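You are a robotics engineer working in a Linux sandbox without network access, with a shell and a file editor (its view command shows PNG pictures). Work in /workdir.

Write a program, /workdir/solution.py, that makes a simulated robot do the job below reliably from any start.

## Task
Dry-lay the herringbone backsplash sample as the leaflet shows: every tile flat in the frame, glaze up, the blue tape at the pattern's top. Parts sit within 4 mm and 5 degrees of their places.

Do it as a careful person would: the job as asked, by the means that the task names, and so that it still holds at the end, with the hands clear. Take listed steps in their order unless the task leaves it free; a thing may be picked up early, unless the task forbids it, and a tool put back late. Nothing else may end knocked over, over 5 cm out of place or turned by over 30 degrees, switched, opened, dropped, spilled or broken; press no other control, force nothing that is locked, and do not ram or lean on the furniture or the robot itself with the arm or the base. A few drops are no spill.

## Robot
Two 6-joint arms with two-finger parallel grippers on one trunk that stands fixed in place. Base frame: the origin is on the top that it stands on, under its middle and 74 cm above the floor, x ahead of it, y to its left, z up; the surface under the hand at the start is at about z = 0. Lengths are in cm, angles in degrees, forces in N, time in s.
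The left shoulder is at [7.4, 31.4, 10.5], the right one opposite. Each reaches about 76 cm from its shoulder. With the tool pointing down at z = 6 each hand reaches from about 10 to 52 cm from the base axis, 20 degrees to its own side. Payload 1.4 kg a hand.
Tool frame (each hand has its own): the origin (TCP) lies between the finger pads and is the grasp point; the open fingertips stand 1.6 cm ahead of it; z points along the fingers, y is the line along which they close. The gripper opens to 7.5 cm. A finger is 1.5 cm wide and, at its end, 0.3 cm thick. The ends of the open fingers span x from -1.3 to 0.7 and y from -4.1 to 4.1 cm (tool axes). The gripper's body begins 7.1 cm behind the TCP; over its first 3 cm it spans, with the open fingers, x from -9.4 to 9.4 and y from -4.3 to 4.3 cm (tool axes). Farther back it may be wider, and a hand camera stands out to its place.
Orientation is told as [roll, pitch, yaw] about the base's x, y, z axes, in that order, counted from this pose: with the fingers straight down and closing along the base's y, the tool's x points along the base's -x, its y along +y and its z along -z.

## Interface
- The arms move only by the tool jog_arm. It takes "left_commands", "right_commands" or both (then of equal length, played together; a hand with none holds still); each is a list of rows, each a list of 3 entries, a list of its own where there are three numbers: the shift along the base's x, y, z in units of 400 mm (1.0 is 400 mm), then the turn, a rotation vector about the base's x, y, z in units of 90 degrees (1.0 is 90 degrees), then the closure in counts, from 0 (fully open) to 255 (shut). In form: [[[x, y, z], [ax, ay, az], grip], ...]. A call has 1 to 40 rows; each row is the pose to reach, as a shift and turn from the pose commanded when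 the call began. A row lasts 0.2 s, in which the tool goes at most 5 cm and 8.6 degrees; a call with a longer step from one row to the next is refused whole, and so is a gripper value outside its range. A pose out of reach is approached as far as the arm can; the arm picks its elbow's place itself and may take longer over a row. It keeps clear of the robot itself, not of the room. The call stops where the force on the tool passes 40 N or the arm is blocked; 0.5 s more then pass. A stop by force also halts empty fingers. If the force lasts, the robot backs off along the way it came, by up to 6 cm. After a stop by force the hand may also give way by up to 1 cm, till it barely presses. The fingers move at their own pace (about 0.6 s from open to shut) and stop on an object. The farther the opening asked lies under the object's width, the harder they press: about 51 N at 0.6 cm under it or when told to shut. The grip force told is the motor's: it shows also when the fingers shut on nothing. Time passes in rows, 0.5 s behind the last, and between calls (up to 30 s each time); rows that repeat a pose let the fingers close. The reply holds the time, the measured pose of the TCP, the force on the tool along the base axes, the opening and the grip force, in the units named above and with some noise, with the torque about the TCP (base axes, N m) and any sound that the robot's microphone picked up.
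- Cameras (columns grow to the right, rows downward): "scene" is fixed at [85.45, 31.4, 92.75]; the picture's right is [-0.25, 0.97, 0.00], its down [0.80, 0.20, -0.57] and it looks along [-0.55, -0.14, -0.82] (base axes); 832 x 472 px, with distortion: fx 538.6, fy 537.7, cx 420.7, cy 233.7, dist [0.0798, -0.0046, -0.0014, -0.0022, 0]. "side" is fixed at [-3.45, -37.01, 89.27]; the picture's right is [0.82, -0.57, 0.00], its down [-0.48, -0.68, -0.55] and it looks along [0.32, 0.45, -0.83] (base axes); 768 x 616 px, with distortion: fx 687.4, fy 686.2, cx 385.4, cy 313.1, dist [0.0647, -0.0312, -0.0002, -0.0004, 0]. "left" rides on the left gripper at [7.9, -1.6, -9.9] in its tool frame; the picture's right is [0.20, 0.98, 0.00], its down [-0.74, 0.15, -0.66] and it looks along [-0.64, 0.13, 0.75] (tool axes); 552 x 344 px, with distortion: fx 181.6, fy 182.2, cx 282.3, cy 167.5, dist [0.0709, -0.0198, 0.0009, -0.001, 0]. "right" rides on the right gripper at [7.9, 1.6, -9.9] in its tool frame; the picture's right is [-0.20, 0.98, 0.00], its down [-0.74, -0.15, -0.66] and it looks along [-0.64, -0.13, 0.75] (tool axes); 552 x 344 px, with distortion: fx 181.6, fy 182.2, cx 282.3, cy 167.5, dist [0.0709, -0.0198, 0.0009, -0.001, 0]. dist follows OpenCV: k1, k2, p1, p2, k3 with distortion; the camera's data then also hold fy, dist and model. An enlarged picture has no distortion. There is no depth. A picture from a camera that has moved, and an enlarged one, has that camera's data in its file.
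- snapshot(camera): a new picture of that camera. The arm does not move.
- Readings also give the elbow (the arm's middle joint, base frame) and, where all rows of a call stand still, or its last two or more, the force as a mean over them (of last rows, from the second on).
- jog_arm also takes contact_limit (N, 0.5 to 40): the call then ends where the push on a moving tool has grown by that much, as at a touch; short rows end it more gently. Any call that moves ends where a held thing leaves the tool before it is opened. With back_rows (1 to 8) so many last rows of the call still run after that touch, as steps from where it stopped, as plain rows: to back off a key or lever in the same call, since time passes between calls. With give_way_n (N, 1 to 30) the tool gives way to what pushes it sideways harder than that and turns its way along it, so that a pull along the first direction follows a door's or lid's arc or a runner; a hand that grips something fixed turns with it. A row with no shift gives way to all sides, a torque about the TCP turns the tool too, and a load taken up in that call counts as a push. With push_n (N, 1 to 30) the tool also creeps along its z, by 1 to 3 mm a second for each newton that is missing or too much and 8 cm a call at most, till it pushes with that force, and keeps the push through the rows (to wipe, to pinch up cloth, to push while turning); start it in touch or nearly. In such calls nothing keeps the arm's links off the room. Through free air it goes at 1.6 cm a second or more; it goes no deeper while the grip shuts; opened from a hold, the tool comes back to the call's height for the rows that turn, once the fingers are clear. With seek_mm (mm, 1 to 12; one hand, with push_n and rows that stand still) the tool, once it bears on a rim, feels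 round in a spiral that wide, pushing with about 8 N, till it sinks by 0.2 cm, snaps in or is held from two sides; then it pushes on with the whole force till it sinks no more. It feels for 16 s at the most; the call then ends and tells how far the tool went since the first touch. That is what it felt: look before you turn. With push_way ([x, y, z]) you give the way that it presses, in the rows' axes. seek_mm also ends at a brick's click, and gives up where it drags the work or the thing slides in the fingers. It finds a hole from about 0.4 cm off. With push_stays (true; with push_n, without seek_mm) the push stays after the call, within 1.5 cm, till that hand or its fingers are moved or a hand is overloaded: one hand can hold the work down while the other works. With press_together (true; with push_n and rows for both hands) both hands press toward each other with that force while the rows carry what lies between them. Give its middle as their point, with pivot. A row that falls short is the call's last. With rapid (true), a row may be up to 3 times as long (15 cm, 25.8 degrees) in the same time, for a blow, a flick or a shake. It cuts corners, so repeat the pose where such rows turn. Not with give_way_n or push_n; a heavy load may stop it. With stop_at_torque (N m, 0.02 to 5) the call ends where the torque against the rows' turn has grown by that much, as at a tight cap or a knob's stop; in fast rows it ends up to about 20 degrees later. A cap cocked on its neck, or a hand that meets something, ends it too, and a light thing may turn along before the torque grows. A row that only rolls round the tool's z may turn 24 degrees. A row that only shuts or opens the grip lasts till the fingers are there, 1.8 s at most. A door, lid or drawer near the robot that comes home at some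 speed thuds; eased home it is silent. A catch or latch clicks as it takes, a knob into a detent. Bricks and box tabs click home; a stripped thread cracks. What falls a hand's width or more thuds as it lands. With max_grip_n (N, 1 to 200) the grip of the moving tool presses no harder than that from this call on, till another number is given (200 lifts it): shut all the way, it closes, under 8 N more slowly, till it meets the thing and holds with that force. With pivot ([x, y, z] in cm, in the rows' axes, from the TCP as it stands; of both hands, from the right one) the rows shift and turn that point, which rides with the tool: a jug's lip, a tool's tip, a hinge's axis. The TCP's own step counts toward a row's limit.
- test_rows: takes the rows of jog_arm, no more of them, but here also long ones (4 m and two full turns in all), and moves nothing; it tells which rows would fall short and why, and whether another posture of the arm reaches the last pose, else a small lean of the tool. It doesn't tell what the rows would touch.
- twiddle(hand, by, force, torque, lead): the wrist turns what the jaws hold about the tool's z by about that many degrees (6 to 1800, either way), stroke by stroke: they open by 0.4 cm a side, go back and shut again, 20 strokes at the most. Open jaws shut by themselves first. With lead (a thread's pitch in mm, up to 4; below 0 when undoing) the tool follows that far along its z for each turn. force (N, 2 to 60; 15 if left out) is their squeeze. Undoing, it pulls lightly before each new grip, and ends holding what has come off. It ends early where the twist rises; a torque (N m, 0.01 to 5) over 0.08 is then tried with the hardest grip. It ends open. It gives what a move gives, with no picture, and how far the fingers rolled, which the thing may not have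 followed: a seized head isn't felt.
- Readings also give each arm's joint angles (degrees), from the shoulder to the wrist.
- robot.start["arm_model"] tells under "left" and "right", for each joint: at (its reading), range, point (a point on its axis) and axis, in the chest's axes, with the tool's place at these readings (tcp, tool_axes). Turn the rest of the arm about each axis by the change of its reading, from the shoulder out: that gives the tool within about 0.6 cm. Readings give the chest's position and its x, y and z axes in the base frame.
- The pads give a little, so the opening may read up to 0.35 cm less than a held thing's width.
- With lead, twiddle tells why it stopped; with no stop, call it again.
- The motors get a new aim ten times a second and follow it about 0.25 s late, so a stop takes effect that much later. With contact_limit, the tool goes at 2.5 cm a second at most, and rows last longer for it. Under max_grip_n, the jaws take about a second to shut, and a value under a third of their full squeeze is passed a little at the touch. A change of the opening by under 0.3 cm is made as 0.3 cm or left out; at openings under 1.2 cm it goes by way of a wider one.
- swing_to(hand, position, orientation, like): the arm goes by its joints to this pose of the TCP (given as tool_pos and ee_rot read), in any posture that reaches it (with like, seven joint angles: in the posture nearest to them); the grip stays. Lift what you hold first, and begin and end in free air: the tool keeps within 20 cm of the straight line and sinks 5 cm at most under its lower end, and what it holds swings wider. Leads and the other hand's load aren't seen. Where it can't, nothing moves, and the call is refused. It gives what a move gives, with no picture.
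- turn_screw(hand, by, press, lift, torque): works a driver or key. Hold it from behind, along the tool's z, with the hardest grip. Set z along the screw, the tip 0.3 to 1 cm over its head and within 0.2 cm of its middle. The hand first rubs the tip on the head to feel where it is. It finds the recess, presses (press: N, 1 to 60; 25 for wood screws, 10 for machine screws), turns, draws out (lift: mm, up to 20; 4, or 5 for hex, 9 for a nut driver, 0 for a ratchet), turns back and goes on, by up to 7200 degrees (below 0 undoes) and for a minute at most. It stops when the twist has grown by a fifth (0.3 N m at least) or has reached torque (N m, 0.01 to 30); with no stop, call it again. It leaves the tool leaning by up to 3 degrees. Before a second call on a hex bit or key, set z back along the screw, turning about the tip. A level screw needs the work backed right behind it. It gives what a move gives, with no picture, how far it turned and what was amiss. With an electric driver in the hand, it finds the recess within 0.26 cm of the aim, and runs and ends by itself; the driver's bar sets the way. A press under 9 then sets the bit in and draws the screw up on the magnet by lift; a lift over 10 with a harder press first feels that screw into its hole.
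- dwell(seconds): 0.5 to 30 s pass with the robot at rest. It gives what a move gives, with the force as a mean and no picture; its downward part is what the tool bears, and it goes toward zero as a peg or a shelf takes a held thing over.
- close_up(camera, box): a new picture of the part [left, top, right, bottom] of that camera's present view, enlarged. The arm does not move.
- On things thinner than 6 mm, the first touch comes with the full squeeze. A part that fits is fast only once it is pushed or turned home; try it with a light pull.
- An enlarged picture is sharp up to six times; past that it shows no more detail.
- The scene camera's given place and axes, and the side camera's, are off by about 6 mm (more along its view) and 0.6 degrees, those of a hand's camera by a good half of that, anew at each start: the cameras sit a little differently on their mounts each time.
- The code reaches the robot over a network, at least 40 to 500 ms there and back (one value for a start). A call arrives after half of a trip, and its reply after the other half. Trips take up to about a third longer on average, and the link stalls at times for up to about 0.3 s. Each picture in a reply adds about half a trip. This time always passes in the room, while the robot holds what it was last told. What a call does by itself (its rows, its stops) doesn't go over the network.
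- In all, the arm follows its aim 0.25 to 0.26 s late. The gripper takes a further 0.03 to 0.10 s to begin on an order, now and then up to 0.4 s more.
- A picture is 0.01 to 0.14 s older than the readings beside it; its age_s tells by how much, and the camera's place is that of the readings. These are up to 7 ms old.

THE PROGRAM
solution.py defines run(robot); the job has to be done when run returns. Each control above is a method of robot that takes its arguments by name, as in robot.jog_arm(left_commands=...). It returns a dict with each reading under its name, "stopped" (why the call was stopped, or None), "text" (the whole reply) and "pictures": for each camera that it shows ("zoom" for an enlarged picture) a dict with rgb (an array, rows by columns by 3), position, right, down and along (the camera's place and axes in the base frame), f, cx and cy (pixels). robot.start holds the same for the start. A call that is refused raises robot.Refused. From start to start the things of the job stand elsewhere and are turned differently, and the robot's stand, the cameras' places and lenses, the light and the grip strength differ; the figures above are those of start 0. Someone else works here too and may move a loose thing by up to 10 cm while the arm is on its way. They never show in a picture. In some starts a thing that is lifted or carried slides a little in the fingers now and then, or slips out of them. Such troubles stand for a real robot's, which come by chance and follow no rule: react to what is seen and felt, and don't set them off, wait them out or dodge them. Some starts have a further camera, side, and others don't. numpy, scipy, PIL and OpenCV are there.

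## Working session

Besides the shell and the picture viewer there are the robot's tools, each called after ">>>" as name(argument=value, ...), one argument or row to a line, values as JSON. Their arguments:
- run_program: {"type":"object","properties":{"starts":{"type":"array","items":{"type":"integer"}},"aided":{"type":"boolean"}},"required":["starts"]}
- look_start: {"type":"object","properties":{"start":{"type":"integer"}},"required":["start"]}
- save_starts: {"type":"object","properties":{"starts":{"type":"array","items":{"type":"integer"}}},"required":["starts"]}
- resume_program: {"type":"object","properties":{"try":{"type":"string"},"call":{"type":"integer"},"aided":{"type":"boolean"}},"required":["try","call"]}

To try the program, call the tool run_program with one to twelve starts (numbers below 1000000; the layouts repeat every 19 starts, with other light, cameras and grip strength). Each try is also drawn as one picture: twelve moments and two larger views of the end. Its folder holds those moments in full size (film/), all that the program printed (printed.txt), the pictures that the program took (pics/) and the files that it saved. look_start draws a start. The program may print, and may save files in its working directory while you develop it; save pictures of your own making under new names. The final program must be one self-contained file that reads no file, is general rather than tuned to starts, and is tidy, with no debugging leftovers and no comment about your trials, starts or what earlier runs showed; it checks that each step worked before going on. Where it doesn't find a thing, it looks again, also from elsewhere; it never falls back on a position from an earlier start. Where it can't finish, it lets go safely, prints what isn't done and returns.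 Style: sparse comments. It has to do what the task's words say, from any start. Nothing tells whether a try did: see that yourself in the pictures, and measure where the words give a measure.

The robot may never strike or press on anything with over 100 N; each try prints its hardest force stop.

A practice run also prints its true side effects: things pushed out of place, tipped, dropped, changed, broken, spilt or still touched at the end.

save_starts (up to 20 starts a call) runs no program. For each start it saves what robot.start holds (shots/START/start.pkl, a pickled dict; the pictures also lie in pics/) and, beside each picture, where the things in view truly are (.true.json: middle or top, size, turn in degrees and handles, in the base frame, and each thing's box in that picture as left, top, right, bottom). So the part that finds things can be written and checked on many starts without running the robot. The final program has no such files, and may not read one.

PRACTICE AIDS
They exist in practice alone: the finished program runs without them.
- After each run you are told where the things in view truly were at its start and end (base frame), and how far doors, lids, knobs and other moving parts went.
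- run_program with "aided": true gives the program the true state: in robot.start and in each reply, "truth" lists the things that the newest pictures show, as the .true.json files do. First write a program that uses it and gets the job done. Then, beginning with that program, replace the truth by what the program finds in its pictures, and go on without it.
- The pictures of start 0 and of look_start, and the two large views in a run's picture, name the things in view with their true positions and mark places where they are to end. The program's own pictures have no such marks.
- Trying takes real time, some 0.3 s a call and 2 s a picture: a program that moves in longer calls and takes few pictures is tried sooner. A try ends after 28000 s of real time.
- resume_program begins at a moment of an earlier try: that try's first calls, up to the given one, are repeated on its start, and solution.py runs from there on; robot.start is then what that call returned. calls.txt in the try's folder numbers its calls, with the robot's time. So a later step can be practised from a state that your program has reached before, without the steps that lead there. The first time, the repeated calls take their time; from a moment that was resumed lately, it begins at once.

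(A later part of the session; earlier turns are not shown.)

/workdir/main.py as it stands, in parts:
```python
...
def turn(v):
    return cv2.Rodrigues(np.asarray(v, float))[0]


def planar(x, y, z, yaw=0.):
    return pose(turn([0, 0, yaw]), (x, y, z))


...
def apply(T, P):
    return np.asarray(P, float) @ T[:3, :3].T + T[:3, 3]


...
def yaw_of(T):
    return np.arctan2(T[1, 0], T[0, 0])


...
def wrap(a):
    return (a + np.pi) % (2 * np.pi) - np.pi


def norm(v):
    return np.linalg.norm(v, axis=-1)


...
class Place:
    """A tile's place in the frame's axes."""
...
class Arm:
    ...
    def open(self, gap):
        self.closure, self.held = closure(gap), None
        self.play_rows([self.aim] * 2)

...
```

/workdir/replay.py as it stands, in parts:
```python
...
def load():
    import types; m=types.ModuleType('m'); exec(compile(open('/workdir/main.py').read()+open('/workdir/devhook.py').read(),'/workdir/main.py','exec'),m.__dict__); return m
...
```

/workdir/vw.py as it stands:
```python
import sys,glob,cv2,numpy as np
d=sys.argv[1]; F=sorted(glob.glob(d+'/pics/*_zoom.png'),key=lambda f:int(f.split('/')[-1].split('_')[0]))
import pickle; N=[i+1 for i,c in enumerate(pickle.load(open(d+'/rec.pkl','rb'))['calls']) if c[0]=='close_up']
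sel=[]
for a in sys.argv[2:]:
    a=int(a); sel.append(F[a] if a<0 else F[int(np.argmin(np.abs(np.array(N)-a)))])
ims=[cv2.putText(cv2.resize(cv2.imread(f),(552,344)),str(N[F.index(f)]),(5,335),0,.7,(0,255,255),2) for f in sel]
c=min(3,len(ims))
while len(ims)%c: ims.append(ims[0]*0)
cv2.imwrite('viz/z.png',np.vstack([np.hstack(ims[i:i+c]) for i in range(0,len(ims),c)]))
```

```bash
cd /workdir && grep -v 'stops so far' runs/018_start2/log.txt | awk '($1>=110 && $1<=146) || ($1>=270 && $1<=312) || ($1>=794 && $1<=812)' | cut -c1-250; python - <<'E'
import pickle,numpy as np
np.set_printoptions(precision=2,suppress=True,linewidth=200)
r=pickle.load(open('/workdir/runs/018_start2/rec.pkl','rb'))
for i in list(range(114,128))+list(range(804,813)):
    n,k,x=r['calls'][i]
    s='right' if i<200 else 'left'
    if n=='jog_arm':
        rows=k[s+'_commands']
        print(i+1,len(rows),np.array(rows[0][0])*40,np.array(rows[-1][0])*40,x[s+'_tool_pos'],x[s+'_ee_rot'],x[s+'_wrist_force'],x[s+'_joint angles'])
print(r['calls'][124][2]['text'])
print(r['calls'][810][2]['text'])
E
```

```text
110 locate 1.0 1.0 203 [ 0.03 -0.02  0.    0.02  0.02 -0.06]
110 locate 1.0 1.0 201 [ 0.06 -0.04 -0.04  0.02  0.   -0.06]
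110 LAID teal top right corner 1 1.0 [-0.06  0.05] 0.08 [0.16 0.19 0.16 0.1  0.1 ]
110 PICK teal top left corner right [ -2.4  -13.96   1.  ] 1.0
113 KEYS [('right hand out of reach, approached as far as the arm can', "row 6 (row 6: the arm would meet the robot's body; short by 1.1 cm and 3.0 degrees)")]
115 recognise [((1.23), 13, (1.01)), ((1.15), 11, (1.91))]
115 settle 1.0 1.0 [ -2.37 -13.9    1.01] [ 0.03  0.06  0.01  0.02  0.02 -0.16]
116 KEYS [('right hand out of reach, approached as far as the arm can', "row 1 (row 1: the arm would meet the robot's body; short by 1.6 cm and 7.0 degrees)")]
117 settle 1.0 1.0 [ -2.37 -13.9    1.02] [ 0.   -0.    0.01  0.    0.02  0.01]
118 KEYS [('right hand out of reach, approached as far as the arm can', "row 1 (row 1: the arm would meet the robot's body; short by 1.6 cm and 7.0 degrees)")]
119 KEYS [('right hand out of reach, approached as far as the arm can', "row 1 (row 1: the arm would meet the robot's body; short by 1.8 cm and 7.0 degrees)")]
120 KEYS [('right hand out of reach, approached as far as the arm can', "row 1 (row 1: the arm would meet the robot's body; short by 1.8 cm and 7.0 degrees)")]
121 KEYS [('right hand out of reach, approached as far as the arm can', "row 1 (row 1: the arm would meet the robot's body; short by 1.8 cm and 7.0 degrees)")]
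122 KEYS [('right hand out of reach, approached as far as the arm can', "row 2 (row 2: the arm would meet the robot's body; short by 0.6 cm and 2.0 degrees)")]
123 KEYS [('right hand out of reach, approached as far as the arm can', "row 3 (row 3: the arm would meet the robot's body; short by 0.4 cm and 2.0 degrees)")]
124 KEYS [('right hand out of reach, approached as far as the arm can', "row 1 (row 1: the arm would meet the robot's body; short by 2.0 cm and 7.0 degrees)")]
125 KEYS [('right hand out of reach, approached as far as the arm can', "row 1 (row 1: the arm would meet the robot's body; short by 1.8 cm and 7.0 degrees)")]
126 KEYS [('right hand out of reach, approached as far as the arm can', "row 1 (row 1: the arm would meet the robot's body; short by 2.0 cm and 7.0 degrees)")]
126 TROUBLE the fingers met something
128 PICK teal top left corner right [ -2.37 -13.9    1.02] 1.0
129 KEYS [('right hand out of reach, approached as far as the arm can', "row 3 (row 3: the arm would meet the robot's body; short by 1.0 cm and 1.0 degrees)")]
130 KEYS [('right hand out of reach, approached as far as the arm can', "row 1 (row 1: the arm would meet the robot's body; short by 2.0 cm and 7.0 degrees)")]
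131 recognise [((1.23), 13, (1.01)), ((1.07), 11, (1.92))]
131 settle 1.0 1.0 [ -2.39 -13.9    1.01] [-0.02 -0.   -0.01 -0.01 -0.03  0.05]
132 KEYS [('right hand out of reach, approached as far as the arm can', "row 1 (row 1: the arm would meet the robot's body; short by 1.7 cm and 7.0 degrees)")]
133 settle 1.0 1.0 [ -2.38 -13.9    1.02] [ 0.    0.    0.01  0.    0.02 -0.04]
134 KEYS [('right hand out of reach, approached as far as the arm can', "row 1 (row 1: the arm would meet the robot's body; short by 1.6 cm and 7.0 degrees)")]
135 KEYS [('right hand out of reach, approached as far as the arm can', "row 1 (row 1: the arm would meet the robot's body; short by 1.9 cm and 7.0 degrees)")]
136 KEYS [('right hand out of reach, approached as far as the arm can', "row 1 (row 1: the arm would meet the robot's body; short by 1.8 cm and 7.0 degrees)")]
137 KEYS [('right hand out of reach, approached as far as the arm can', "row 1 (row 1: the arm would meet the robot's body; short by 1.7 cm and 7.0 degrees)")]
138 KEYS [('right hand out of reach, approached as far as the arm can', "row 2 (row 2: the arm would meet the robot's body; short by 0.6 cm and 2.0 degrees)")]
139 KEYS [('right hand out of reach, approached as far as the arm can', "row 3 (row 3: the arm would meet the robot's body; short by 0.6 cm and 2.0 degrees)")]
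140 KEYS [('right hand out of reach, approached as far as the arm can', "row 1 (row 1: the arm would meet the robot's body; short by 2.0 cm and 7.0 degrees)")]
141 KEYS [('right hand out of reach, approached as far as the arm can', "row 1 (row 1: the arm would meet the robot's body; short by 1.9 cm and 7.0 degrees)")]
142 KEYS [('right hand out of reach, approached as far as the arm can', "row 1 (row 1: the arm would meet the robot's body; short by 2.0 cm and 7.0 degrees)")]
142 TROUBLE the fingers met something
144 PICK teal top left corner right [ -2.38 -13.9    1.02] 1.0
145 KEYS [('right hand out of reach, approached as far as the arm can', "row 3 (row 3: the arm would meet the robot's body; short by 1.0 cm and 0.0 degrees)")]
270 KEYS [('right hand out of reach, approached as far as the arm can', "row 1 (row 1: the arm would meet the robot's body; short by 0.7 cm and 7.0 degrees)")]
270 TROUBLE the fingers met something
272 KEYS [('right hand out of reach, approached as far as the arm can', "row 1 (row 1: the arm would meet the robot's body; short by 0.4 cm and 0.0 degrees)")]
272 PICK teal top left corner right [ -2.51 -13.96   1.  ] 1.0
273 KEYS [('right hand out of reach, approached as far as the arm can', "row 3 (row 3: the arm would meet the robot's body; short by 2.6 cm and 2.0 degrees)")]
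275 recognise []
275 settle 1.0 1.0 [ -2.51 -13.96   1.  ] [ 0.   -0.   -0.   -0.   -0.    0.08]
277 settle 1.0 1.0 [ -2.45 -14.02   1.01] [ 0.06 -0.06  0.01 -0.01  0.01  0.13]
281 grip right 3.45 3.57 51.5 short 0.04
282 held 1.0 tip [0.01 0.   0.61] rpy [  5.99  -0.35 179.91]
283 stage [21.53  8.59  3.53] -160.0
284 KEYS [('right hand out of reach, approached as far as the arm can', "row 14 (row 14: the arm would meet the robot's body; short by 0.3 cm and 2.0 degrees)")]
286 held 1.0 tip [0.02 0.   0.61] rpy [  6.02   0.06 179.9 ]
288 staged -0.0
289 PICK teal top left corner left [21.53  8.59  3.53] 3.53
293 recognise [((1.0), 11, (4.69)), ((1.23), 13, (3.54))]
293 settle 1.0 3.53 [21.47  8.66  3.54] [-0.06  0.06  0.01  0.01 -0.    0.1 ]
295 settle 1.0 3.53 [21.43  8.63  3.55] [-0.04 -0.03  0.01  0.02 -0.   -0.06]
301 grip left 3.45 3.57 51.2 short 0.01
302 held 1.0 tip [ 0.08 -0.05  0.71] rpy [ -3.05   0.83 179.97]
303 stage [21.53  8.59  3.53] -20.0
307 held 1.0 tip [ 0.09 -0.05  0.73] rpy [ -3.     1.16 179.87]
309 staged 0.03
310 PICK teal top left corner left [21.53  8.59  3.53] 3.53
312 recognise [((1.0), 11, (4.73)), ((1.23), 13, (3.54))]
312 settle 1.0 3.53 [21.41  8.54  3.54] [-0.13 -0.06  0.01 -0.01  0.01  0.49]
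794 locate 0.99 0.93 371 [-0.01  0.09 -0.    0.09  0.05  0.02]
794 LAID teal lower right 1 0.66 [-0.41  0.14] 0.46 [1.24 0.75 0.46 0.37]
804 locate 0.98 0.98 1276 [-0.08 -0.01 -0.1   0.21 -0.34 -0.09]
804 LAID teal lower right 3 0.97 [-0.  -0.3] 0.42 [ 1.33  0.48  0.03 -0.01]
808 locate 0.99 0.99 453 [-0.   -0.03 -0.04  0.14 -0.17  0.19]
808 mend [-1.09 -0.56  0.  ] [0.   0.34]
810 dragged [ 1.9 -1.1 20.6] [0.42 0.35 0.66]
811 TROUBLE stopped in row 1 (left hand): the force on the tool passed its limit at 87 N (the readings are from after the stop); the commanded pose is now the measured one
812 PICK teal middle left left [32.89 -8.44  1.92] 1.9
116 10 [-1.35 -0.96 -0.44] [-12.19  -8.64  -4.  ] [8.26, -5.5, 8.1] [0.8, -3.0, 110.6] [-0.2, 1.3, 1.0] [87.5, 1.7, 0.0, 112.5, 63.3, 88.1, -23.1]
118 13 [-1.35 -0.96 -0.47] [-12.2   -8.63  -4.79] [8.26, -5.5, 8.1] [0.8, -3.0, 110.6] [0.4, 1.2, 0.8] [87.5, 1.7, 0.0, 112.5, 63.3, 88.1, -23.1]
119 16 [-1.42 -1.01 -0.51] [-17.09 -12.08  -6.71] [8.26, -5.5, 8.1] [0.8, -3.0, 110.6] [-0.3, 1.4, 0.7] [87.5, 1.7, 0.0, 112.5, 63.3, 88.1, -23.1]
120 16 [-1.42 -1.01 -0.51] [-17.09 -12.08  -6.71] [8.26, -5.51, 8.1] [0.8, -3.0, 110.6] [-1.3, 0.9, 0.0] [87.5, 1.7, 0.0, 112.6, 63.3, 88.1, -23.1]
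121 16 [-1.42 -1.   -0.51] [-17.09 -12.07  -6.71] [8.26, -5.51, 8.1] [0.8, -3.0, 110.6] [-0.8, 1.0, -0.3] [87.5, 1.7, 0.0, 112.6, 63.3, 88.1, -23.1]
122 20 [-0.23 -0.16 -0.1 ] [-4.56 -3.22 -2.06] [8.26, -5.51, 8.1] [0.8, -3.0, 110.6] [-0.4, 0.7, 0.7] [87.5, 1.7, 0.0, 112.6, 63.3, 88.1, -23.1]
123 20 [ 0.09  0.07 -0.24] [-4.24 -2.99 -2.2 ] [8.29, -5.51, 7.84] [0.8, -3.0, 110.7] [0.0, 0.5, 1.1] [87.4, 1.8, 0.0, 113.0, 62.8, 88.1, -23.2]
124 20 [-1.5  -1.05 -0.68] [-8.38 -5.88 -3.79] [8.29, -5.51, 7.84] [0.8, -3.0, 110.7] [0.2, 0.5, -0.3] [87.4, 1.8, 0.0, 113.0, 62.8, 88.1, -23.2]
125 20 [-1.43 -1.01 -0.65] [-11.8   -8.29  -5.33] [8.29, -5.52, 7.84] [0.8, -3.0, 110.7] [-0.1, 0.0, 1.2] [87.4, 1.8, 0.0, 113.0, 62.8, 88.1, -23.2]
126 10 [-1.5  -1.06 -0.68] [-12.25  -8.6   -5.53] [8.29, -5.52, 7.84] [0.8, -3.0, 110.7] [0.3, 0.2, 1.1] [87.4, 1.8, 0.0, 113.0, 62.8, 88.1, -23.2]
127 2 [0. 0. 0.] [0. 0. 0.] [8.28, -5.52, 7.84] [0.8, -2.9, 110.7] [-0.5, 0.5, 0.9] [87.5, 1.8, 0.0, 113.0, 62.8, 88.1, -23.2]
128 2 [-0.  -0.   0.5] [-0.  -0.   0.5] [8.32, -5.6, 8.19] [0.8, -2.9, 110.6] [0.4, -0.7, -1.3] [87.3, 1.5, 0.0, 112.5, 63.6, 88.1, -23.2]
805 2 [0. 0. 0.] [0. 0. 0.] [25.07, 7.42, 10.37] [0.7, 3.9, 51.2] [1.5, -1.7, 0.1] [39.0, 4.8, 0.0, 105.2, 70.6, 86.1, 90.2]
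806 20 [-0.08 -0.12  0.02] [-1.05 -1.08 -2.44] [24.16, 6.3, 7.98] [-4.2, -4.8, -53.1] [-3.0, 3.2, -1.7] [50.5, 11.8, 0.0, 101.3, 62.2, 85.6, -2.6]
807 3 [-0. -0. -0.] [-0. -0. -0.] [24.16, 6.29, 7.98] [-4.2, -4.9, -53.1] [-0.9, 1.3, -0.6] [50.5, 11.8, 0.0, 101.3, 62.2, 85.6, -2.6]
809 5 [-0.2  -0.07 -1.18] [-0.13 -0.03 -1.67] [23.97, 6.4, 6.25] [-3.8, -4.7, -53.5] [2.0, -3.1, 0.5] [50.8, 12.2, 0.0, 104.8, 58.4, 85.9, -2.6]
810 12 [ 0.01  0.01 -0.15] [ 0.01  0.43 -1.27] [24.4, 7.2, 5.64] [-2.4, -5.0, -54.1] [1.9, -1.1, 20.6] [50.1, 11.5, 0.0, 107.0, 56.7, 87.3, -4.0]
811 5 [-0.    0.    0.75] [-0.    0.01  3.  ] [24.48, 6.99, 5.75] [-2.5, -5.6, -54.2] [1.6, -2.9, 10.8] [50.2, 11.3, 0.0, 106.9, 56.4, 87.1, -4.0]
812 4 [-0.   0.   0.7] [-0.    0.01  2.09] [24.32, 7.17, 7.44] [-2.6, -4.6, -54.2] [0.6, -0.4, -1.0] [50.2, 10.9, 0.0, 103.6, 61.1, 87.0, -4.0]
813 12 [-0.16  0.17  0.01] [  9.11 -14.24   0.71] [33.38, -6.95, 8.22] [-1.9, -8.2, -89.9] [-3.4, 4.4, -0.9] [54.3, 51.3, 0.0, 39.5, 83.6, 83.7, -35.4]
time: 203.5
left_tool_pos: [22.9, 37.05, 16.95]
left_ee_rot: [-3.8, -2.0, 24.6]
left_wrist_force: [0.8, 0.8, 0.5]
left_moment: [0.03, -0.03, 0.01]
left_finger_gap: 5.34
left_grasp_force: 0.1
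left_joint angles: [-25.8, -10.7, 0.0, 103.8, 85.0, 86.2, -1.2]
left_elbow: [3.38, 28.7, 36.39]
right_tool_pos: [8.29, -5.52, 7.84]
right_ee_rot: [0.8, -3.0, 110.7]
right_wrist_force: [-0.1, 0.0, 1.2]
right_moment: [0.02, 0.04, -0.02]
right_finger_gap: 5.13
right_grasp_force: 0.0
right_joint angles: [87.4, 1.8, 0.0, 113.0, 62.8, 88.1, -23.2]
right_elbow: [6.12, -27.19, 36.89]
right hand out of reach, approached as far as the arm can: row 1 (row 1: the arm would meet the robot's body; short by 1.8 cm and 7.0 degrees)
right joints allow a turn about the tool's z of: [150.0, 0.0]
chest position: [-0.02, -0.0, 10.5]
chest axes: [[1.0, 0.0, 0.0], [0.0, 1.0, 0.0], [0.0, 0.0, 1.0]]
time: 1022.2
left_tool_pos: [24.48, 6.99, 5.75]
left_ee_rot: [-2.5, -5.6, -54.2]
left_wrist_force: [1.6, -2.9, 10.8]
left_moment: [0.1, -0.03, 0.01]
left_finger_gap: 0.0
left_grasp_force: 38.4
left_joint angles: [50.2, 11.3, 0.0, 106.9, 56.4, 87.1, -4.0]
left_elbow: [10.61, 24.53, 36.38]
right_tool_pos: [22.79, -37.86, 17.07]
right_ee_rot: [1.4, -1.7, -24.2]
right_wrist_force: [0.1, -0.2, -0.7]
right_moment: [0.03, 0.0, -0.02]
right_finger_gap: 5.85
right_grasp_force: 0.1
right_joint angles: [-25.9, -9.9, 0.0, 102.9, 85.4, 88.6, -1.7]
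right_elbow: [3.68, -28.91, 36.5]
left joints allow a turn about the tool's z of: [120.0, -130.0]
chest position: [-0.02, -0.0, 10.5]
chest axes: [[1.0, 0.0, 0.0001], [0.0, 1.0, 0.0], [-0.0001, 0.0, 1.0]]
stops so far: 1, the hardest at 87 N
stopped in row 1 (left hand): the force on the tool passed its limit at 87 N (the readings are from after the stop); the commanded pose is now the measured one
```

```bash
cd /workdir && ls runs/018_start2 runs/018_start2/film; python - <<'E'
import pickle,numpy as np
r=pickle.load(open('/workdir/runs/018_start2/rec.pkl','rb'))
for i in (793,807,813):
    n,k,x=r['calls'][i]
    print(i+1,n)
    for t in x.get('truth',[]): print('  ',{a:b for a,b in t.items() if 'box' not in a})
print(r['calls'][-1][2]['truth'][1])
E
python vw.py runs/018_start2 500 794 808
```

```text
runs/018_start2:
calls.txt
film
film.png
log.txt
pics
printed.txt
rec.pkl
solution.py

runs/018_start2/film:
00_0s.png
01_108s.png
02_422s.png
03_803s.png
04_1218s.png
05_2277s.png
06_2803s.png
07_3820s.png
08_4696s.png
09_5772s.png
10_7865s.png
11_7993s.png
794 close_up
   {'name': 'tile sample frame', 'centre': [29.5, 14.5, 2.1], 'size': [25.0, 28.5, 2.3], 'yaw': -90.0, 'tilt': 0, 'foot_top_z': [0.9, 3.2]}
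   {'name': 'white triangle tile', 'centre': [41.8, 9.2, 3.0], 'size': [4.7, 4.7, 1.0], 'yaw': 45.0, 'tilt': 0, 'foot_top_z': [2.5, 3.5]}
   {'name': 'teal triangle tile', 'centre': [48.8, 51.9, 0.9], 'size': [7.1, 3.6, 1.0], 'yaw': -120.0, 'tilt': 19, 'foot_top_z': [-0.8, 2.5]}
   {'name': 'teal cut tile', 'centre': [38.7, 5.3, 3.0], 'size': [6.1, 4.8, 1.0], 'yaw': -45.0, 'tilt': 0, 'foot_top_z': [2.5, 3.5]}
   {'name': 'white cut tile', 'centre': [38.3, 12.8, 3.0], 'size': [14.7, 4.8, 1.0], 'yaw': 45.0, 'tilt': 0, 'foot_top_z': [2.5, 3.5]}
   {'name': 'teal cut tile', 'centre': [33.5, -7.4, 1.4], 'size': [12.2, 4.8, 1.0], 'yaw': -90.0, 'tilt': 0, 'foot_top_z': [0.9, 1.9]}
   {'name': 'teal cut tile', 'centre': [32.2, 4.8, 3.0], 'size': [7.2, 4.8, 1.0], 'yaw': -45.0, 'tilt': 0, 'foot_top_z': [2.5, 3.5]}
   {'name': 'white whole tile', 'centre': [23.8, 40.9, 1.4], 'size': [14.8, 4.8, 1.0], 'yaw': 118.0, 'tilt': 0, 'foot_top_z': [0.9, 1.9]}
   {'name': 'teal cut tile', 'centre': [35.7, 22.5, 3.0], 'size': [12.2, 4.8, 1.0], 'yaw': -45.0, 'tilt': 0, 'foot_top_z': [2.5, 3.5]}
   {'name': 'teal cut tile', 'centre': [25.1, 4.7, 3.2], 'size': [7.2, 4.8, 1.0], 'yaw': -44.0, 'tilt': 17, 'foot_top_z': [1.5, 4.9]}
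   {'name': 'white whole tile', 'centre': [25.5, -8.7, 1.4], 'size': [14.8, 4.8, 1.0], 'yaw': -90.0, 'tilt': 0, 'foot_top_z': [0.9, 1.9]}
   {'name': 'teal cut tile', 'centre': [15.1, -5.2, 1.4], 'size': [11.1, 4.8, 1.0], 'yaw': 103.0, 'tilt': 0, 'foot_top_z': [0.9, 1.9]}
   {'name': 'white cut tile', 'centre': [41.5, 35.2, 1.4], 'size': [9.7, 4.8, 1.0], 'yaw': -90.0, 'tilt': 0, 'foot_top_z': [0.9, 1.9]}
   {'name': 'teal triangle tile', 'centre': [21.7, 8.9, 3.0], 'size': [7.1, 3.6, 1.0], 'yaw': 26.0, 'tilt': 0, 'foot_top_z': [2.5, 3.5]}
   {'name': 'teal triangle tile', 'centre': [30.6, 57.6, 1.4], 'size': [4.7, 4.7, 1.0], 'yaw': -43.0, 'tilt': 0, 'foot_top_z': [0.9, 1.9]}
   {'name': 'tile parts board', 'centre': [29.5, 14.5, 0.5], 'size': [88.0, 35.0, 0.9], 'yaw': -90.0, 'tilt': 0, 'foot_top_z': [0.0, 0.9]}
808 close_up
   {'name': 'tile sample frame', 'centre': [29.5, 14.5, 2.1], 'size': [25.0, 28.5, 2.3], 'yaw': -90.0, 'tilt': 0, 'foot_top_z': [0.9, 3.2]}
   {'name': 'white triangle tile', 'centre': [41.8, 9.2, 3.0], 'size': [4.7, 4.7, 1.0], 'yaw': 45.0, 'tilt': 0, 'foot_top_z': [2.5, 3.5]}
   {'name': 'teal triangle tile', 'centre': [48.8, 51.9, 0.9], 'size': [7.1, 3.6, 1.0], 'yaw': -120.0, 'tilt': 19, 'foot_top_z': [-0.8, 2.5]}
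   {'name': 'teal cut tile', 'centre': [38.7, 5.3, 3.0], 'size': [6.1, 4.8, 1.0], 'yaw': -45.0, 'tilt': 0, 'foot_top_z': [2.5, 3.5]}
   {'name': 'white cut tile', 'centre': [38.3, 12.8, 3.0], 'size': [14.7, 4.8, 1.0], 'yaw': 45.0, 'tilt': 0, 'foot_top_z': [2.5, 3.5]}
   {'name': 'teal cut tile', 'centre': [33.5, -7.4, 1.4], 'size': [12.2, 4.8, 1.0], 'yaw': -90.0, 'tilt': 0, 'foot_top_z': [0.9, 1.9]}
   {'name': 'teal cut tile', 'centre': [32.2, 4.8, 3.0], 'size': [7.2, 4.8, 1.0], 'yaw': -45.0, 'tilt': 0, 'foot_top_z': [2.5, 3.5]}
   {'name': 'white whole tile', 'centre': [23.8, 40.9, 1.4], 'size': [14.8, 4.8, 1.0], 'yaw': 118.0, 'tilt': 0, 'foot_top_z': [0.9, 1.9]}
   {'name': 'teal cut tile', 'centre': [35.7, 22.5, 3.0], 'size': [12.2, 4.8, 1.0], 'yaw': -45.0, 'tilt': 0, 'foot_top_z': [2.5, 3.5]}
   {'name': 'teal cut tile', 'centre': [25.1, 4.7, 3.2], 'size': [7.2, 4.8, 1.0], 'yaw': -44.0, 'tilt': 17, 'foot_top_z': [1.5, 4.9]}
   {'name': 'white whole tile', 'centre': [25.5, -8.7, 1.4], 'size': [14.8, 4.8, 1.0], 'yaw': -90.0, 'tilt': 0, 'foot_top_z': [0.9, 1.9]}
   {'name': 'teal cut tile', 'centre': [15.1, -5.2, 1.4], 'size': [11.1, 4.8, 1.0], 'yaw': 103.0, 'tilt': 0, 'foot_top_z': [0.9, 1.9]}
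   {'name': 'white cut tile', 'centre': [41.5, 35.2, 1.4], 'size': [9.7, 4.8, 1.0], 'yaw': -90.0, 'tilt': 0, 'foot_top_z': [0.9, 1.9]}
   {'name': 'teal triangle tile', 'centre': [21.7, 8.9, 3.0], 'size': [7.1, 3.6, 1.0], 'yaw': 26.0, 'tilt': 0, 'foot_top_z': [2.5, 3.5]}
   {'name': 'teal triangle tile', 'centre': [30.6, 57.6, 1.4], 'size': [4.7, 4.7, 1.0], 'yaw': -43.0, 'tilt': 0, 'foot_top_z': [0.9, 1.9]}
   {'name': 'tile parts board', 'centre': [29.5, 14.5, 0.5], 'size': [88.0, 35.0, 0.9], 'yaw': -90.0, 'tilt': 0, 'foot_top_z': [0.0, 0.9]}
814 close_up
   {'name': 'tile sample frame', 'centre': [29.5, 14.5, 2.1], 'size': [25.0, 28.5, 2.3], 'yaw': -90.0, 'tilt': 0, 'foot_top_z': [0.9, 3.2]}
   {'name': 'white triangle tile', 'centre': [41.8, 9.2, 3.0], 'size': [4.7, 4.7, 1.0], 'yaw': 45.0, 'tilt': 0, 'foot_top_z': [2.5, 3.5]}
   {'name': 'teal triangle tile', 'centre': [48.8, 51.9, 0.9], 'size': [7.1, 3.6, 1.0], 'yaw': -120.0, 'tilt': 19, 'foot_top_z': [-0.8, 2.5]}
   {'name': 'teal cut tile', 'centre': [38.7, 5.3, 3.0], 'size': [6.1, 4.8, 1.0], 'yaw': -46.0, 'tilt': 0, 'foot_top_z': [2.5, 3.5]}
   {'name': 'white cut tile', 'centre': [38.4, 12.9, 3.0], 'size': [14.7, 4.8, 1.0], 'yaw': 45.0, 'tilt': 0, 'foot_top_z': [2.5, 3.5]}
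   {'name': 'teal cut tile', 'centre': [33.5, -7.4, 1.4], 'size': [12.2, 4.8, 1.0], 'yaw': -90.0, 'tilt': 0, 'foot_top_z': [0.9, 1.9]}
   {'name': 'teal cut tile', 'centre': [32.3, 5.0, 3.0], 'size': [7.2, 4.8, 1.0], 'yaw': -47.0, 'tilt': 0, 'foot_top_z': [2.5, 3.5]}
   {'name': 'white whole tile', 'centre': [23.8, 40.9, 1.4], 'size': [14.8, 4.8, 1.0], 'yaw': 118.0, 'tilt': 0, 'foot_top_z': [0.9, 1.9]}
   {'name': 'teal cut tile', 'centre': [35.7, 22.5, 3.0], 'size': [12.2, 4.8, 1.0], 'yaw': -45.0, 'tilt': 0, 'foot_top_z': [2.5, 3.5]}
   {'name': 'teal cut tile', 'centre': [25.4, 5.4, 3.5], 'size': [7.2, 4.8, 1.0], 'yaw': -51.0, 'tilt': 9, 'foot_top_z': [2.3, 4.6]}
   {'name': 'white whole tile', 'centre': [25.5, -8.7, 1.4], 'size': [14.8, 4.8, 1.0], 'yaw': -90.0, 'tilt': 0, 'foot_top_z': [0.9, 1.9]}
   {'name': 'teal cut tile', 'centre': [15.1, -5.2, 1.4], 'size': [11.1, 4.8, 1.0], 'yaw': 103.0, 'tilt': 0, 'foot_top_z': [0.9, 1.9]}
   {'name': 'white cut tile', 'centre': [41.5, 35.2, 1.4], 'size': [9.7, 4.8, 1.0], 'yaw': -90.0, 'tilt': 0, 'foot_top_z': [0.9, 1.9]}
   {'name': 'teal triangle tile', 'centre': [21.8, 9.0, 3.0], 'size': [7.1, 3.6, 1.0], 'yaw': 28.0, 'tilt': 0, 'foot_top_z': [2.5, 3.5]}
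   {'name': 'teal triangle tile', 'centre': [30.6, 57.6, 1.4], 'size': [4.7, 4.7, 1.0], 'yaw': -43.0, 'tilt': 0, 'foot_top_z': [0.9, 1.9]}
   {'name': 'tile parts board', 'centre': [29.5, 14.5, 0.5], 'size': [88.0, 35.0, 0.9], 'yaw': -90.0, 'tilt': 0, 'foot_top_z': [0.0, 0.9]}
{'name': 'white triangle tile', 'centre': [41.8, 9.2, 3.0], 'size': [4.7, 4.7, 1.0], 'yaw': 45.0, 'tilt': 0, 'foot_top_z': [2.5, 3.5]}
```

View /workdir/viz/z.png

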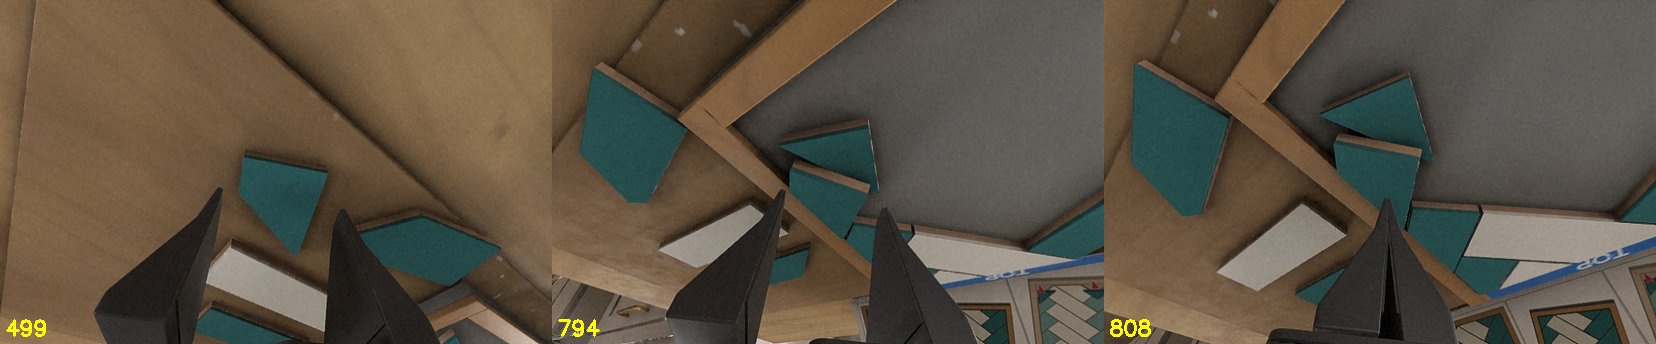

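```bash
cd /workdir && grep -v 'stops so far' runs/018_start13/log.txt | grep -v locate | awk '($1>=60 && $1<=215)' | cut -c1-200
```

```text
63 spots 13 [4, 6, 3, 5, 8, 2, 2, 4, 8, 2, 7, 2, 2]
63 survey 14 [(0.98), (1.0), (1.0), (1.0), (1.0), (1.0), (0.99), (1.0), (1.0), (1.0), (1.0), (1.0), (1.0), (0.87), (0.91)]
63 survey 14 [(0.98), (1.0), (1.0), (1.0), (1.0), (1.0), (0.99), (1.0), (1.0), (1.0), (1.0), (1.0), (1.0), (0.87), (0.7)]
63 PICK teal top right corner right [ 38.28 -59.27   1.89] 1.9
65 recognise [((1.23), 22, (1.9)), ((0.98), 23, (1.9)), ((0.98), 23, (1.9))]
65 settle 1.0 1.9 [ 38.22 -59.34   1.9 ] [-0.06 -0.07  0.01 -0.   -0.01  0.18]
67 settle 1.0 1.9 [ 38.26 -59.27   1.9 ] [0.04 0.08 0.   0.01 0.01 0.04]
71 grip right 4.73 4.8 53.2 short 0.04
72 held 1.0 tip [0.1  0.   0.41] rpy [ 0.08  0.31 -0.2 ]
75 held 1.0 tip [0.07 0.01 0.45] rpy [ 0.06  0.12 -0.2 ]
75 steer [-0.08 -0.01  2.19  0.1   0.56 -0.02] 0.08
78 held 1.0 tip [ 0.09 -0.    0.42] rpy [ 0.11  0.21 -0.21]
78 steer [ 0.06  0.04  1.3  -0.05 -0.05  0.13] 0.07
80 held 1.0 tip [ 0.08 -0.    0.43] rpy [ 0.12  0.19 -0.2 ]
80 steer [ 0.01  0.    0.38 -0.07 -0.14  0.07] 0.01
80 release 0 0.26 [ 0.4 -0.1  0.6]
83 LAID teal top right corner 1 1.0 [-0.06  0.11] 0.13 [0.1  0.16 0.15 0.07 0.06]
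83 PICK teal top left corner right [ 16.88 -59.24   1.91] 1.9
85 recognise [((1.23), 13, (1.91)), ((1.0), 11, (2.97))]
85 settle 1.0 1.9 [ 16.95 -59.21   1.91] [ 0.06  0.03 -0.    0.05 -0.01  0.14]
87 settle 1.0 1.9 [ 16.93 -59.18   1.92] [-0.02  0.02  0.01 -0.01  0.   -0.04]
90 grip right 3.43 3.57 52.9 short 0.01
91 held 1.0 tip [-0.   -0.03  0.59] rpy [ 0.13  0.22 -0.19]
95 held 0.95 tip [ 0.01 -0.03  0.62] rpy [-0.03  0.48  0.33]
95 steer [ 0.06 -0.18  1.92 -0.57  0.13  0.6 ] 0.22
98 held 0.9 tip [ 0.02 -0.03  0.62] rpy [-0.05  0.7   0.42]
98 steer [-0.03  0.1   1.4  -0.33 -0.28  0.21] 0.12
102 held 0.95 tip [-0.   -0.03  0.64] rpy [-0.03  0.49  0.33]
102 steer [-0.06  0.05  1.3   0.25  0.35  0.26] 0.09
104 held 0.97 tip [ 0.   -0.03  0.64] rpy [-0.01  0.51  0.36]
104 steer [ 0.   -0.05  0.54  0.2   0.12  0.07] 0.06
104 release 1 0.48 [ 0.8 -0.4  0.6]
107 LAID teal top left corner 1 1.0 [-0.02 -0.05] 0.06 [0.03 0.01 0.02]
107 PICK white top triangle right [28.57 13.85  1.9 ] 1.9
110 recognise [((1.08), 11, (1.51))]
110 settle 1.0 None [28.74 14.11  1.56] [ 0.17  0.25 -0.33 -0.52 -1.07 -0.26]
112 settle 1.0 None [28.71 14.14  1.52] [-0.03  0.03 -0.04  0.31  0.45  0.12]
116 grip right 3.25 3.33 52.8 short 0.16
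117 held 0.94 tip [-0.17  0.06  0.45] rpy [ -0.11 -10.92   0.1 ]
121 held 0.81 tip [-0.15  0.06  0.43] rpy [ -0.12 -11.38   0.23]
121 steer [-0.1  -0.16  2.16 -0.64  0.27 -0.11] 0.2
124 held 0.86 tip [-0.15  0.06  0.44] rpy [ -0.09 -11.2    0.18]
124 steer [0.   0.21 1.4  0.32 0.35 0.29] 0.21
127 held 0.86 tip [-0.15  0.06  0.44] rpy [ -0.12 -11.13   0.25]
127 steer [-0.05  0.1   1.36  0.14  0.16  0.15] 0.12
132 held 0.86 tip [-0.15  0.06  0.45] rpy [ -0.12 -11.04   0.16]
132 steer [-0.12  0.06  1.36  0.14  0.01 -0.05] 0.14
134 held 0.83 tip [-0.15  0.06  0.44] rpy [ -0.12 -11.21   0.25]
134 steer [-0.01  0.02  1.38 -0.19 -0.06  0.18] 0.03
136 held 0.83 tip [-0.27  0.05  0.52] rpy [-0.03 -9.94  0.17]
136 steer [-0.04 -0.13  0.86  1.06 -0.03  0.1 ] 0.14
136 release 3 0.7 [ 2.3 -0.4  4.3]
139 LAID white top triangle 1 0.85 [ 0.02 -0.33] 0.39 [0.87 0.75 0.06]
149 LAID white top triangle 3 0.99 [-0.  -0.2] 0.25 [ 0.8   0.92 -0.1 ]
153 mend [-0.9   0.06  0.  ] [0.02 0.21]
156 dragged [ 0.8  0.1 11.5] [-0.09 -0.08  0.54]
167 LAID white top triangle 3 0.99 [ 0.   -0.19] 0.24 [ 0.76  0.91 -0.1 ]
171 mend [-0.87  0.01  0.  ] [0.02 0.2 ]
173 dragged [-3.6 -0.2  8.9] [-0.07 -0.1   0.5 ]
184 LAID white top triangle 3 0.98 [ 0.   -0.19] 0.23 [ 0.75  0.89 -0.09]
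188 mend [-0.78 -0.05  0.  ] [0.02 0.2 ]
192 dragged [-2.5 -0.9  9.6] [-0.1  -0.09  0.54]
203 LAID white top triangle 3 0.99 [ 0.01 -0.18] 0.22 [ 0.73  0.9  -0.1 ]
207 mend [-0.81 -0.05  0.  ] [0.01 0.19]
210 dragged [ 4.4  0.3 12.4] [-0.02 -0.1   0.55]
```

```bash
cd /workdir && grep -v 'stops so far' runs/018_start2/log.txt | grep -v locate | awk '($1>=841 && $1<=880)' | cut -c1-200
```

```text
841 LAID teal middle left 1 1.0 [ 0.01 -0.06] 0.07 [ 0.05  0.09 -0.02 -0.01]
841 PICK white upper whole left [23.38 41.03  1.89] 1.9
843 recognise [((1.23), 71, (1.88))]
843 settle 1.0 1.9 [23.4  40.98  1.89] [ 0.02 -0.05 -0.    0.05 -0.09 -0.08]
845 settle 1.0 1.9 [23.38 40.99  1.89] [-0.02  0.01 -0.   -0.02 -0.    0.05]
850 grip left 4.74 4.8 51.2 short 0.11
851 held 0.97 tip [-0.08 -0.01  0.4 ] rpy [ 0.03 -0.27  0.24]
855 held 1.0 tip [-0.08  0.01  0.41] rpy [-0.   -0.26  0.19]
855 steer [ 0.04  0.05  2.28  0.4  -0.58 -0.16] 0.08
858 held 1.0 tip [-0.14  0.01  0.43] rpy [ 0.17 -5.97  0.14]
858 steer [-0.19 -0.08  1.44 -3.64  4.16 -0.47] 0.25
863 held 0.79 tip [-0.31  0.02  0.31] rpy [  0.37 -11.22   0.21]
863 steer [-0.01 -0.03  1.24 -3.49  3.66  0.07] 0.06
865 held 0.57 tip [-0.14  0.06  0.23] rpy [  0.08 -12.28   0.12]
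865 TROUBLE the tile has slid in the fingers
868 held 0.62 tip [-0.07  0.07  0.33] rpy [  0.07 -10.08   0.02]
868 steer [ 0.05  0.03  2.31  1.21 -1.61 -0.16] 0.07
871 held 0.53 tip [-0.01  0.07  0.17] rpy [ 0.05 -9.76  0.19]
871 TROUBLE the tile has slid in the fingers
874 held 0.61 tip [0.04 0.07 0.22] rpy [ 0.09 -7.82  0.23]
874 steer [-0.01  0.03  2.46  1.55 -1.67  0.06] 0.04
879 held 0.49 tip [-0.02  0.07  0.19] rpy [ 0.06 -9.74  0.19]
879 TROUBLE the tile has slid in the fingers
```

```bash
cd /workdir && cat > tr.py <<'E'
"""truth helpers: python tr.py RUN  -> error of laid tiles at end, in frame axes"""
import pickle,sys,numpy as np,importlib
import main as M
np.set_printoptions(precision=2,suppress=True,linewidth=200)
_sh=[]; PL=[M.Place(n,c,_sh) for n,c in M.PATTERN]
# box centre of each place in frame axes, truth yaw relative to the frame's
def box_centre(P,yaw):
    R=M.turn([0,0,yaw])[:2,:2]; L=P[:,:2]@R
    return R@((L.min(0)+L.max(0))/2), np.ptp(L,axis=0)
def tiles(truth): return [t for t in truth if t['name'].endswith('tile')]
def frame(truth): return next((t for t in truth if 'frame' in t['name']),None)
def errors(truth,F=None):
    f=frame(truth)
    if F is None: F=M.planar(*f['centre'][:2],M.RIM,np.radians(f['yaw']))
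    out=[]
    for p in PL:
        P=M.apply(F@p.T,p.shape.outline); best=None
        for t in tiles(truth):
            if t['name'].split()[0]!=p.shape.colour: continue
            for k in range(8):
                yaw=M.yaw_of(F)+k*np.pi/4
                c,s=box_centre(P,yaw); dy=np.degrees(M.wrap(np.radians(t['yaw'])-yaw))
                if np.abs(s-t['size'][:2]).max()<.25 and abs(dy)<=22.5:
                    d=np.array(t['centre'][:2])-c
                    if best is None or M.norm(d)<M.norm(best[0]): best=(d,dy,t['centre'][2]-3.0,t['tilt'])
        out.append(best)
    return out
def verdict(run):
    r=pickle.load(open(run+'/rec.pkl','rb'))
    T=[c[2]['truth'] for c in r['calls'][-2:] if c[2].get('truth')]
    if not T: return 'no truth'
    T=max(T,key=len); E=errors(T)
    bad=[(p.name,e and (e[0].round(2),e[1].round(0),round(e[2],1),e[3])) for p,e in zip(PL,E) if e is None or M.norm(e[0])>.4 or abs(e[1])>5 or abs(e[2])>.15 or e[3]>2]
    ok=[e for e in E if e is not None and M.norm(e[0])<1]
    return ('OK' if not bad else 'BAD %d %s'%(len(bad),bad[:2]))+' maxerr %.2f maxyaw %.0f'%(max([M.norm(e[0]) for e in ok] or [0]),max([abs(e[1]) for e in ok] or [0]))
if __name__=='__main__':
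    for run in sys.argv[1:]:
        print(run,verdict(run))
        r=pickle.load(open(run+'/rec.pkl','rb'))
        T=max([c[2]['truth'] for c in r['calls'][-2:] if c[2].get('truth')],key=len)
        for p,e in zip(PL,errors(T)): print('  ',p.name,e)
E
python tr.py runs/018_start0; grep -E ' (final|LAID|release) ' runs/018_start0/log.txt | cut -c1-150 | (head -26; tail -14); python - <<'E'
import pickle
r=pickle.load(open('/workdir/runs/018_start13/rec.pkl','rb'))
for i in (133,135,138):
    print([ (t['centre'],t['yaw'],t['tilt']) for t in r['calls'][i][2]['truth'] if t['name'].startswith('white tri') or t['size'][0]==6.1 or 'frame' in t['name']])
E
```

```text
runs/018_start0 BAD 1 [('teal lower left', None)] maxerr 0.17 maxyaw 0
   teal top right corner (array([0.01, 0.09]), np.float64(0.0), 0.0, 0)
   teal top left corner (array([0.15, 0.01]), np.float64(0.0), 0.0, 0)
   white top triangle (array([-0.01,  0.1 ]), np.float64(0.0), 0.0, 0)
   teal upper right (array([ 0.08, -0.01]), np.float64(0.0), 0.0, 0)
   teal upper left (array([-0.02, -0.02]), np.float64(0.0), 0.0, 0)
   white top (array([-0.01,  0.1 ]), np.float64(0.0), 0.0, 0)
   teal lower right (array([ 0.05, -0.01]), np.float64(0.0), 0.0, 0)
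   teal middle left (array([ 0.15, -0.02]), np.float64(0.0), 0.0, 0)
   white upper whole (array([ 0.13, -0.03]), np.float64(0.0), 0.0, 0)
   white bottom (array([-0.02, -0.03]), np.float64(0.0), 0.0, 0)
   teal lower left None
   white lower whole (array([0.  , 0.17]), np.float64(0.0), 0.0, 0)
   teal bottom triangle (array([-0.09, -0.  ]), np.float64(0.0), 0.0, 0)
   teal bottom right corner (array([ 0.15, -0.01]), np.float64(0.0), 0.0, 0)
113 release 2 0.41 [-0.7 -0.5 -0.5]
116 LAID teal top right corner 1 1.0 [0.03 0.07] 0.09 [0.19 0.19 0.15 0.09 0.11]
156 release 2 0.35 [-0.4 -1.2  0.2]
159 LAID teal top left corner 1 1.0 [0.12 0.05] 0.15 [-0.02  0.04  0.02]
181 release 1 0.66 [-0.9  0.   1.5]
184 LAID white top triangle 1 0.97 [-0.    0.09] 0.14 [-0.27 -0.08 -0.29]
210 release 1 0.42 [1.  0.8 0.6]
213 LAID teal upper right 1 1.0 [ 0.12 -0.03] 0.13 [0.25 0.21 0.2  0.22]
234 release 2 0.54 [-2.3 -0.4 -1.3]
237 LAID teal upper left 1 1.0 [0.01 0.01] 0.02 [ 0.13  0.13 -0.04  0.02]
259 release 1 0.52 [ 0.7  0.1 -0.5]
262 LAID white top 1 1.0 [0.05 0.02] 0.05 [ 0.1   0.04 -0.02  0.01]
302 release 0 0.42 [-1.2 -0.5  0.6]
305 LAID teal lower right 1 1.0 [-0.01 -0.  ] 0.06 [0.2  0.21 0.21 0.21]
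321 release 0 0.55 [-1.2  0.   0.1]
324 LAID teal middle left 1 1.0 [ 0.11 -0.  ] 0.14 [ 0.02  0.01 -0.03 -0.01]
345 release 1 0.65 [-0.5  0.3 -1.6]
348 LAID white upper whole 1 1.0 [ 0.08 -0.01] 0.1 [-0.07 -0.11 -0.06 -0.03]
366 release 0 0.29 [-0.1  0.2  0.7]
369 LAID white bottom 1 1.0 [0.02 0.08] 0.09 [0.13 0.16 0.15 0.09]
528 release 2 0.59 [0.  0.4 0.2]
531 LAID white lower whole 1 1.0 [0.01 0.08] 0.09 [-0.12 -0.02 -0.04 -0.14]
550 release 0 0.52 [ 0.8 -1.6  0.5]
553 LAID teal bottom triangle 1 1.0 [-0.09 -0.02] 0.11 [ 0.   -0.01 -0.  ]
585 release 0 0.68 [0.  0.2 0.3]
588 LAID teal bottom right corner 1 1.0 [ 0.19 -0.07] 0.21 [-0.02  0.03 -0.  ]
[([34.5, -25.5, 2.1], -90.0, 0), ([46.7, -31.1, 4.7], 45.0, 1), ([43.7, -34.7, 3.0], -45.0, 0)]
[([34.5, -25.5, 2.1], -90.0, 0), ([46.7, -31.1, 4.1], 45.0, 1), ([43.7, -34.7, 3.0], -45.0, 1)]
[([34.5, -25.5, 2.1], -90.0, 0), ([46.8, -31.1, 3.5], 46.0, 13), ([43.7, -34.7, 3.0], -45.0, 0)]
```

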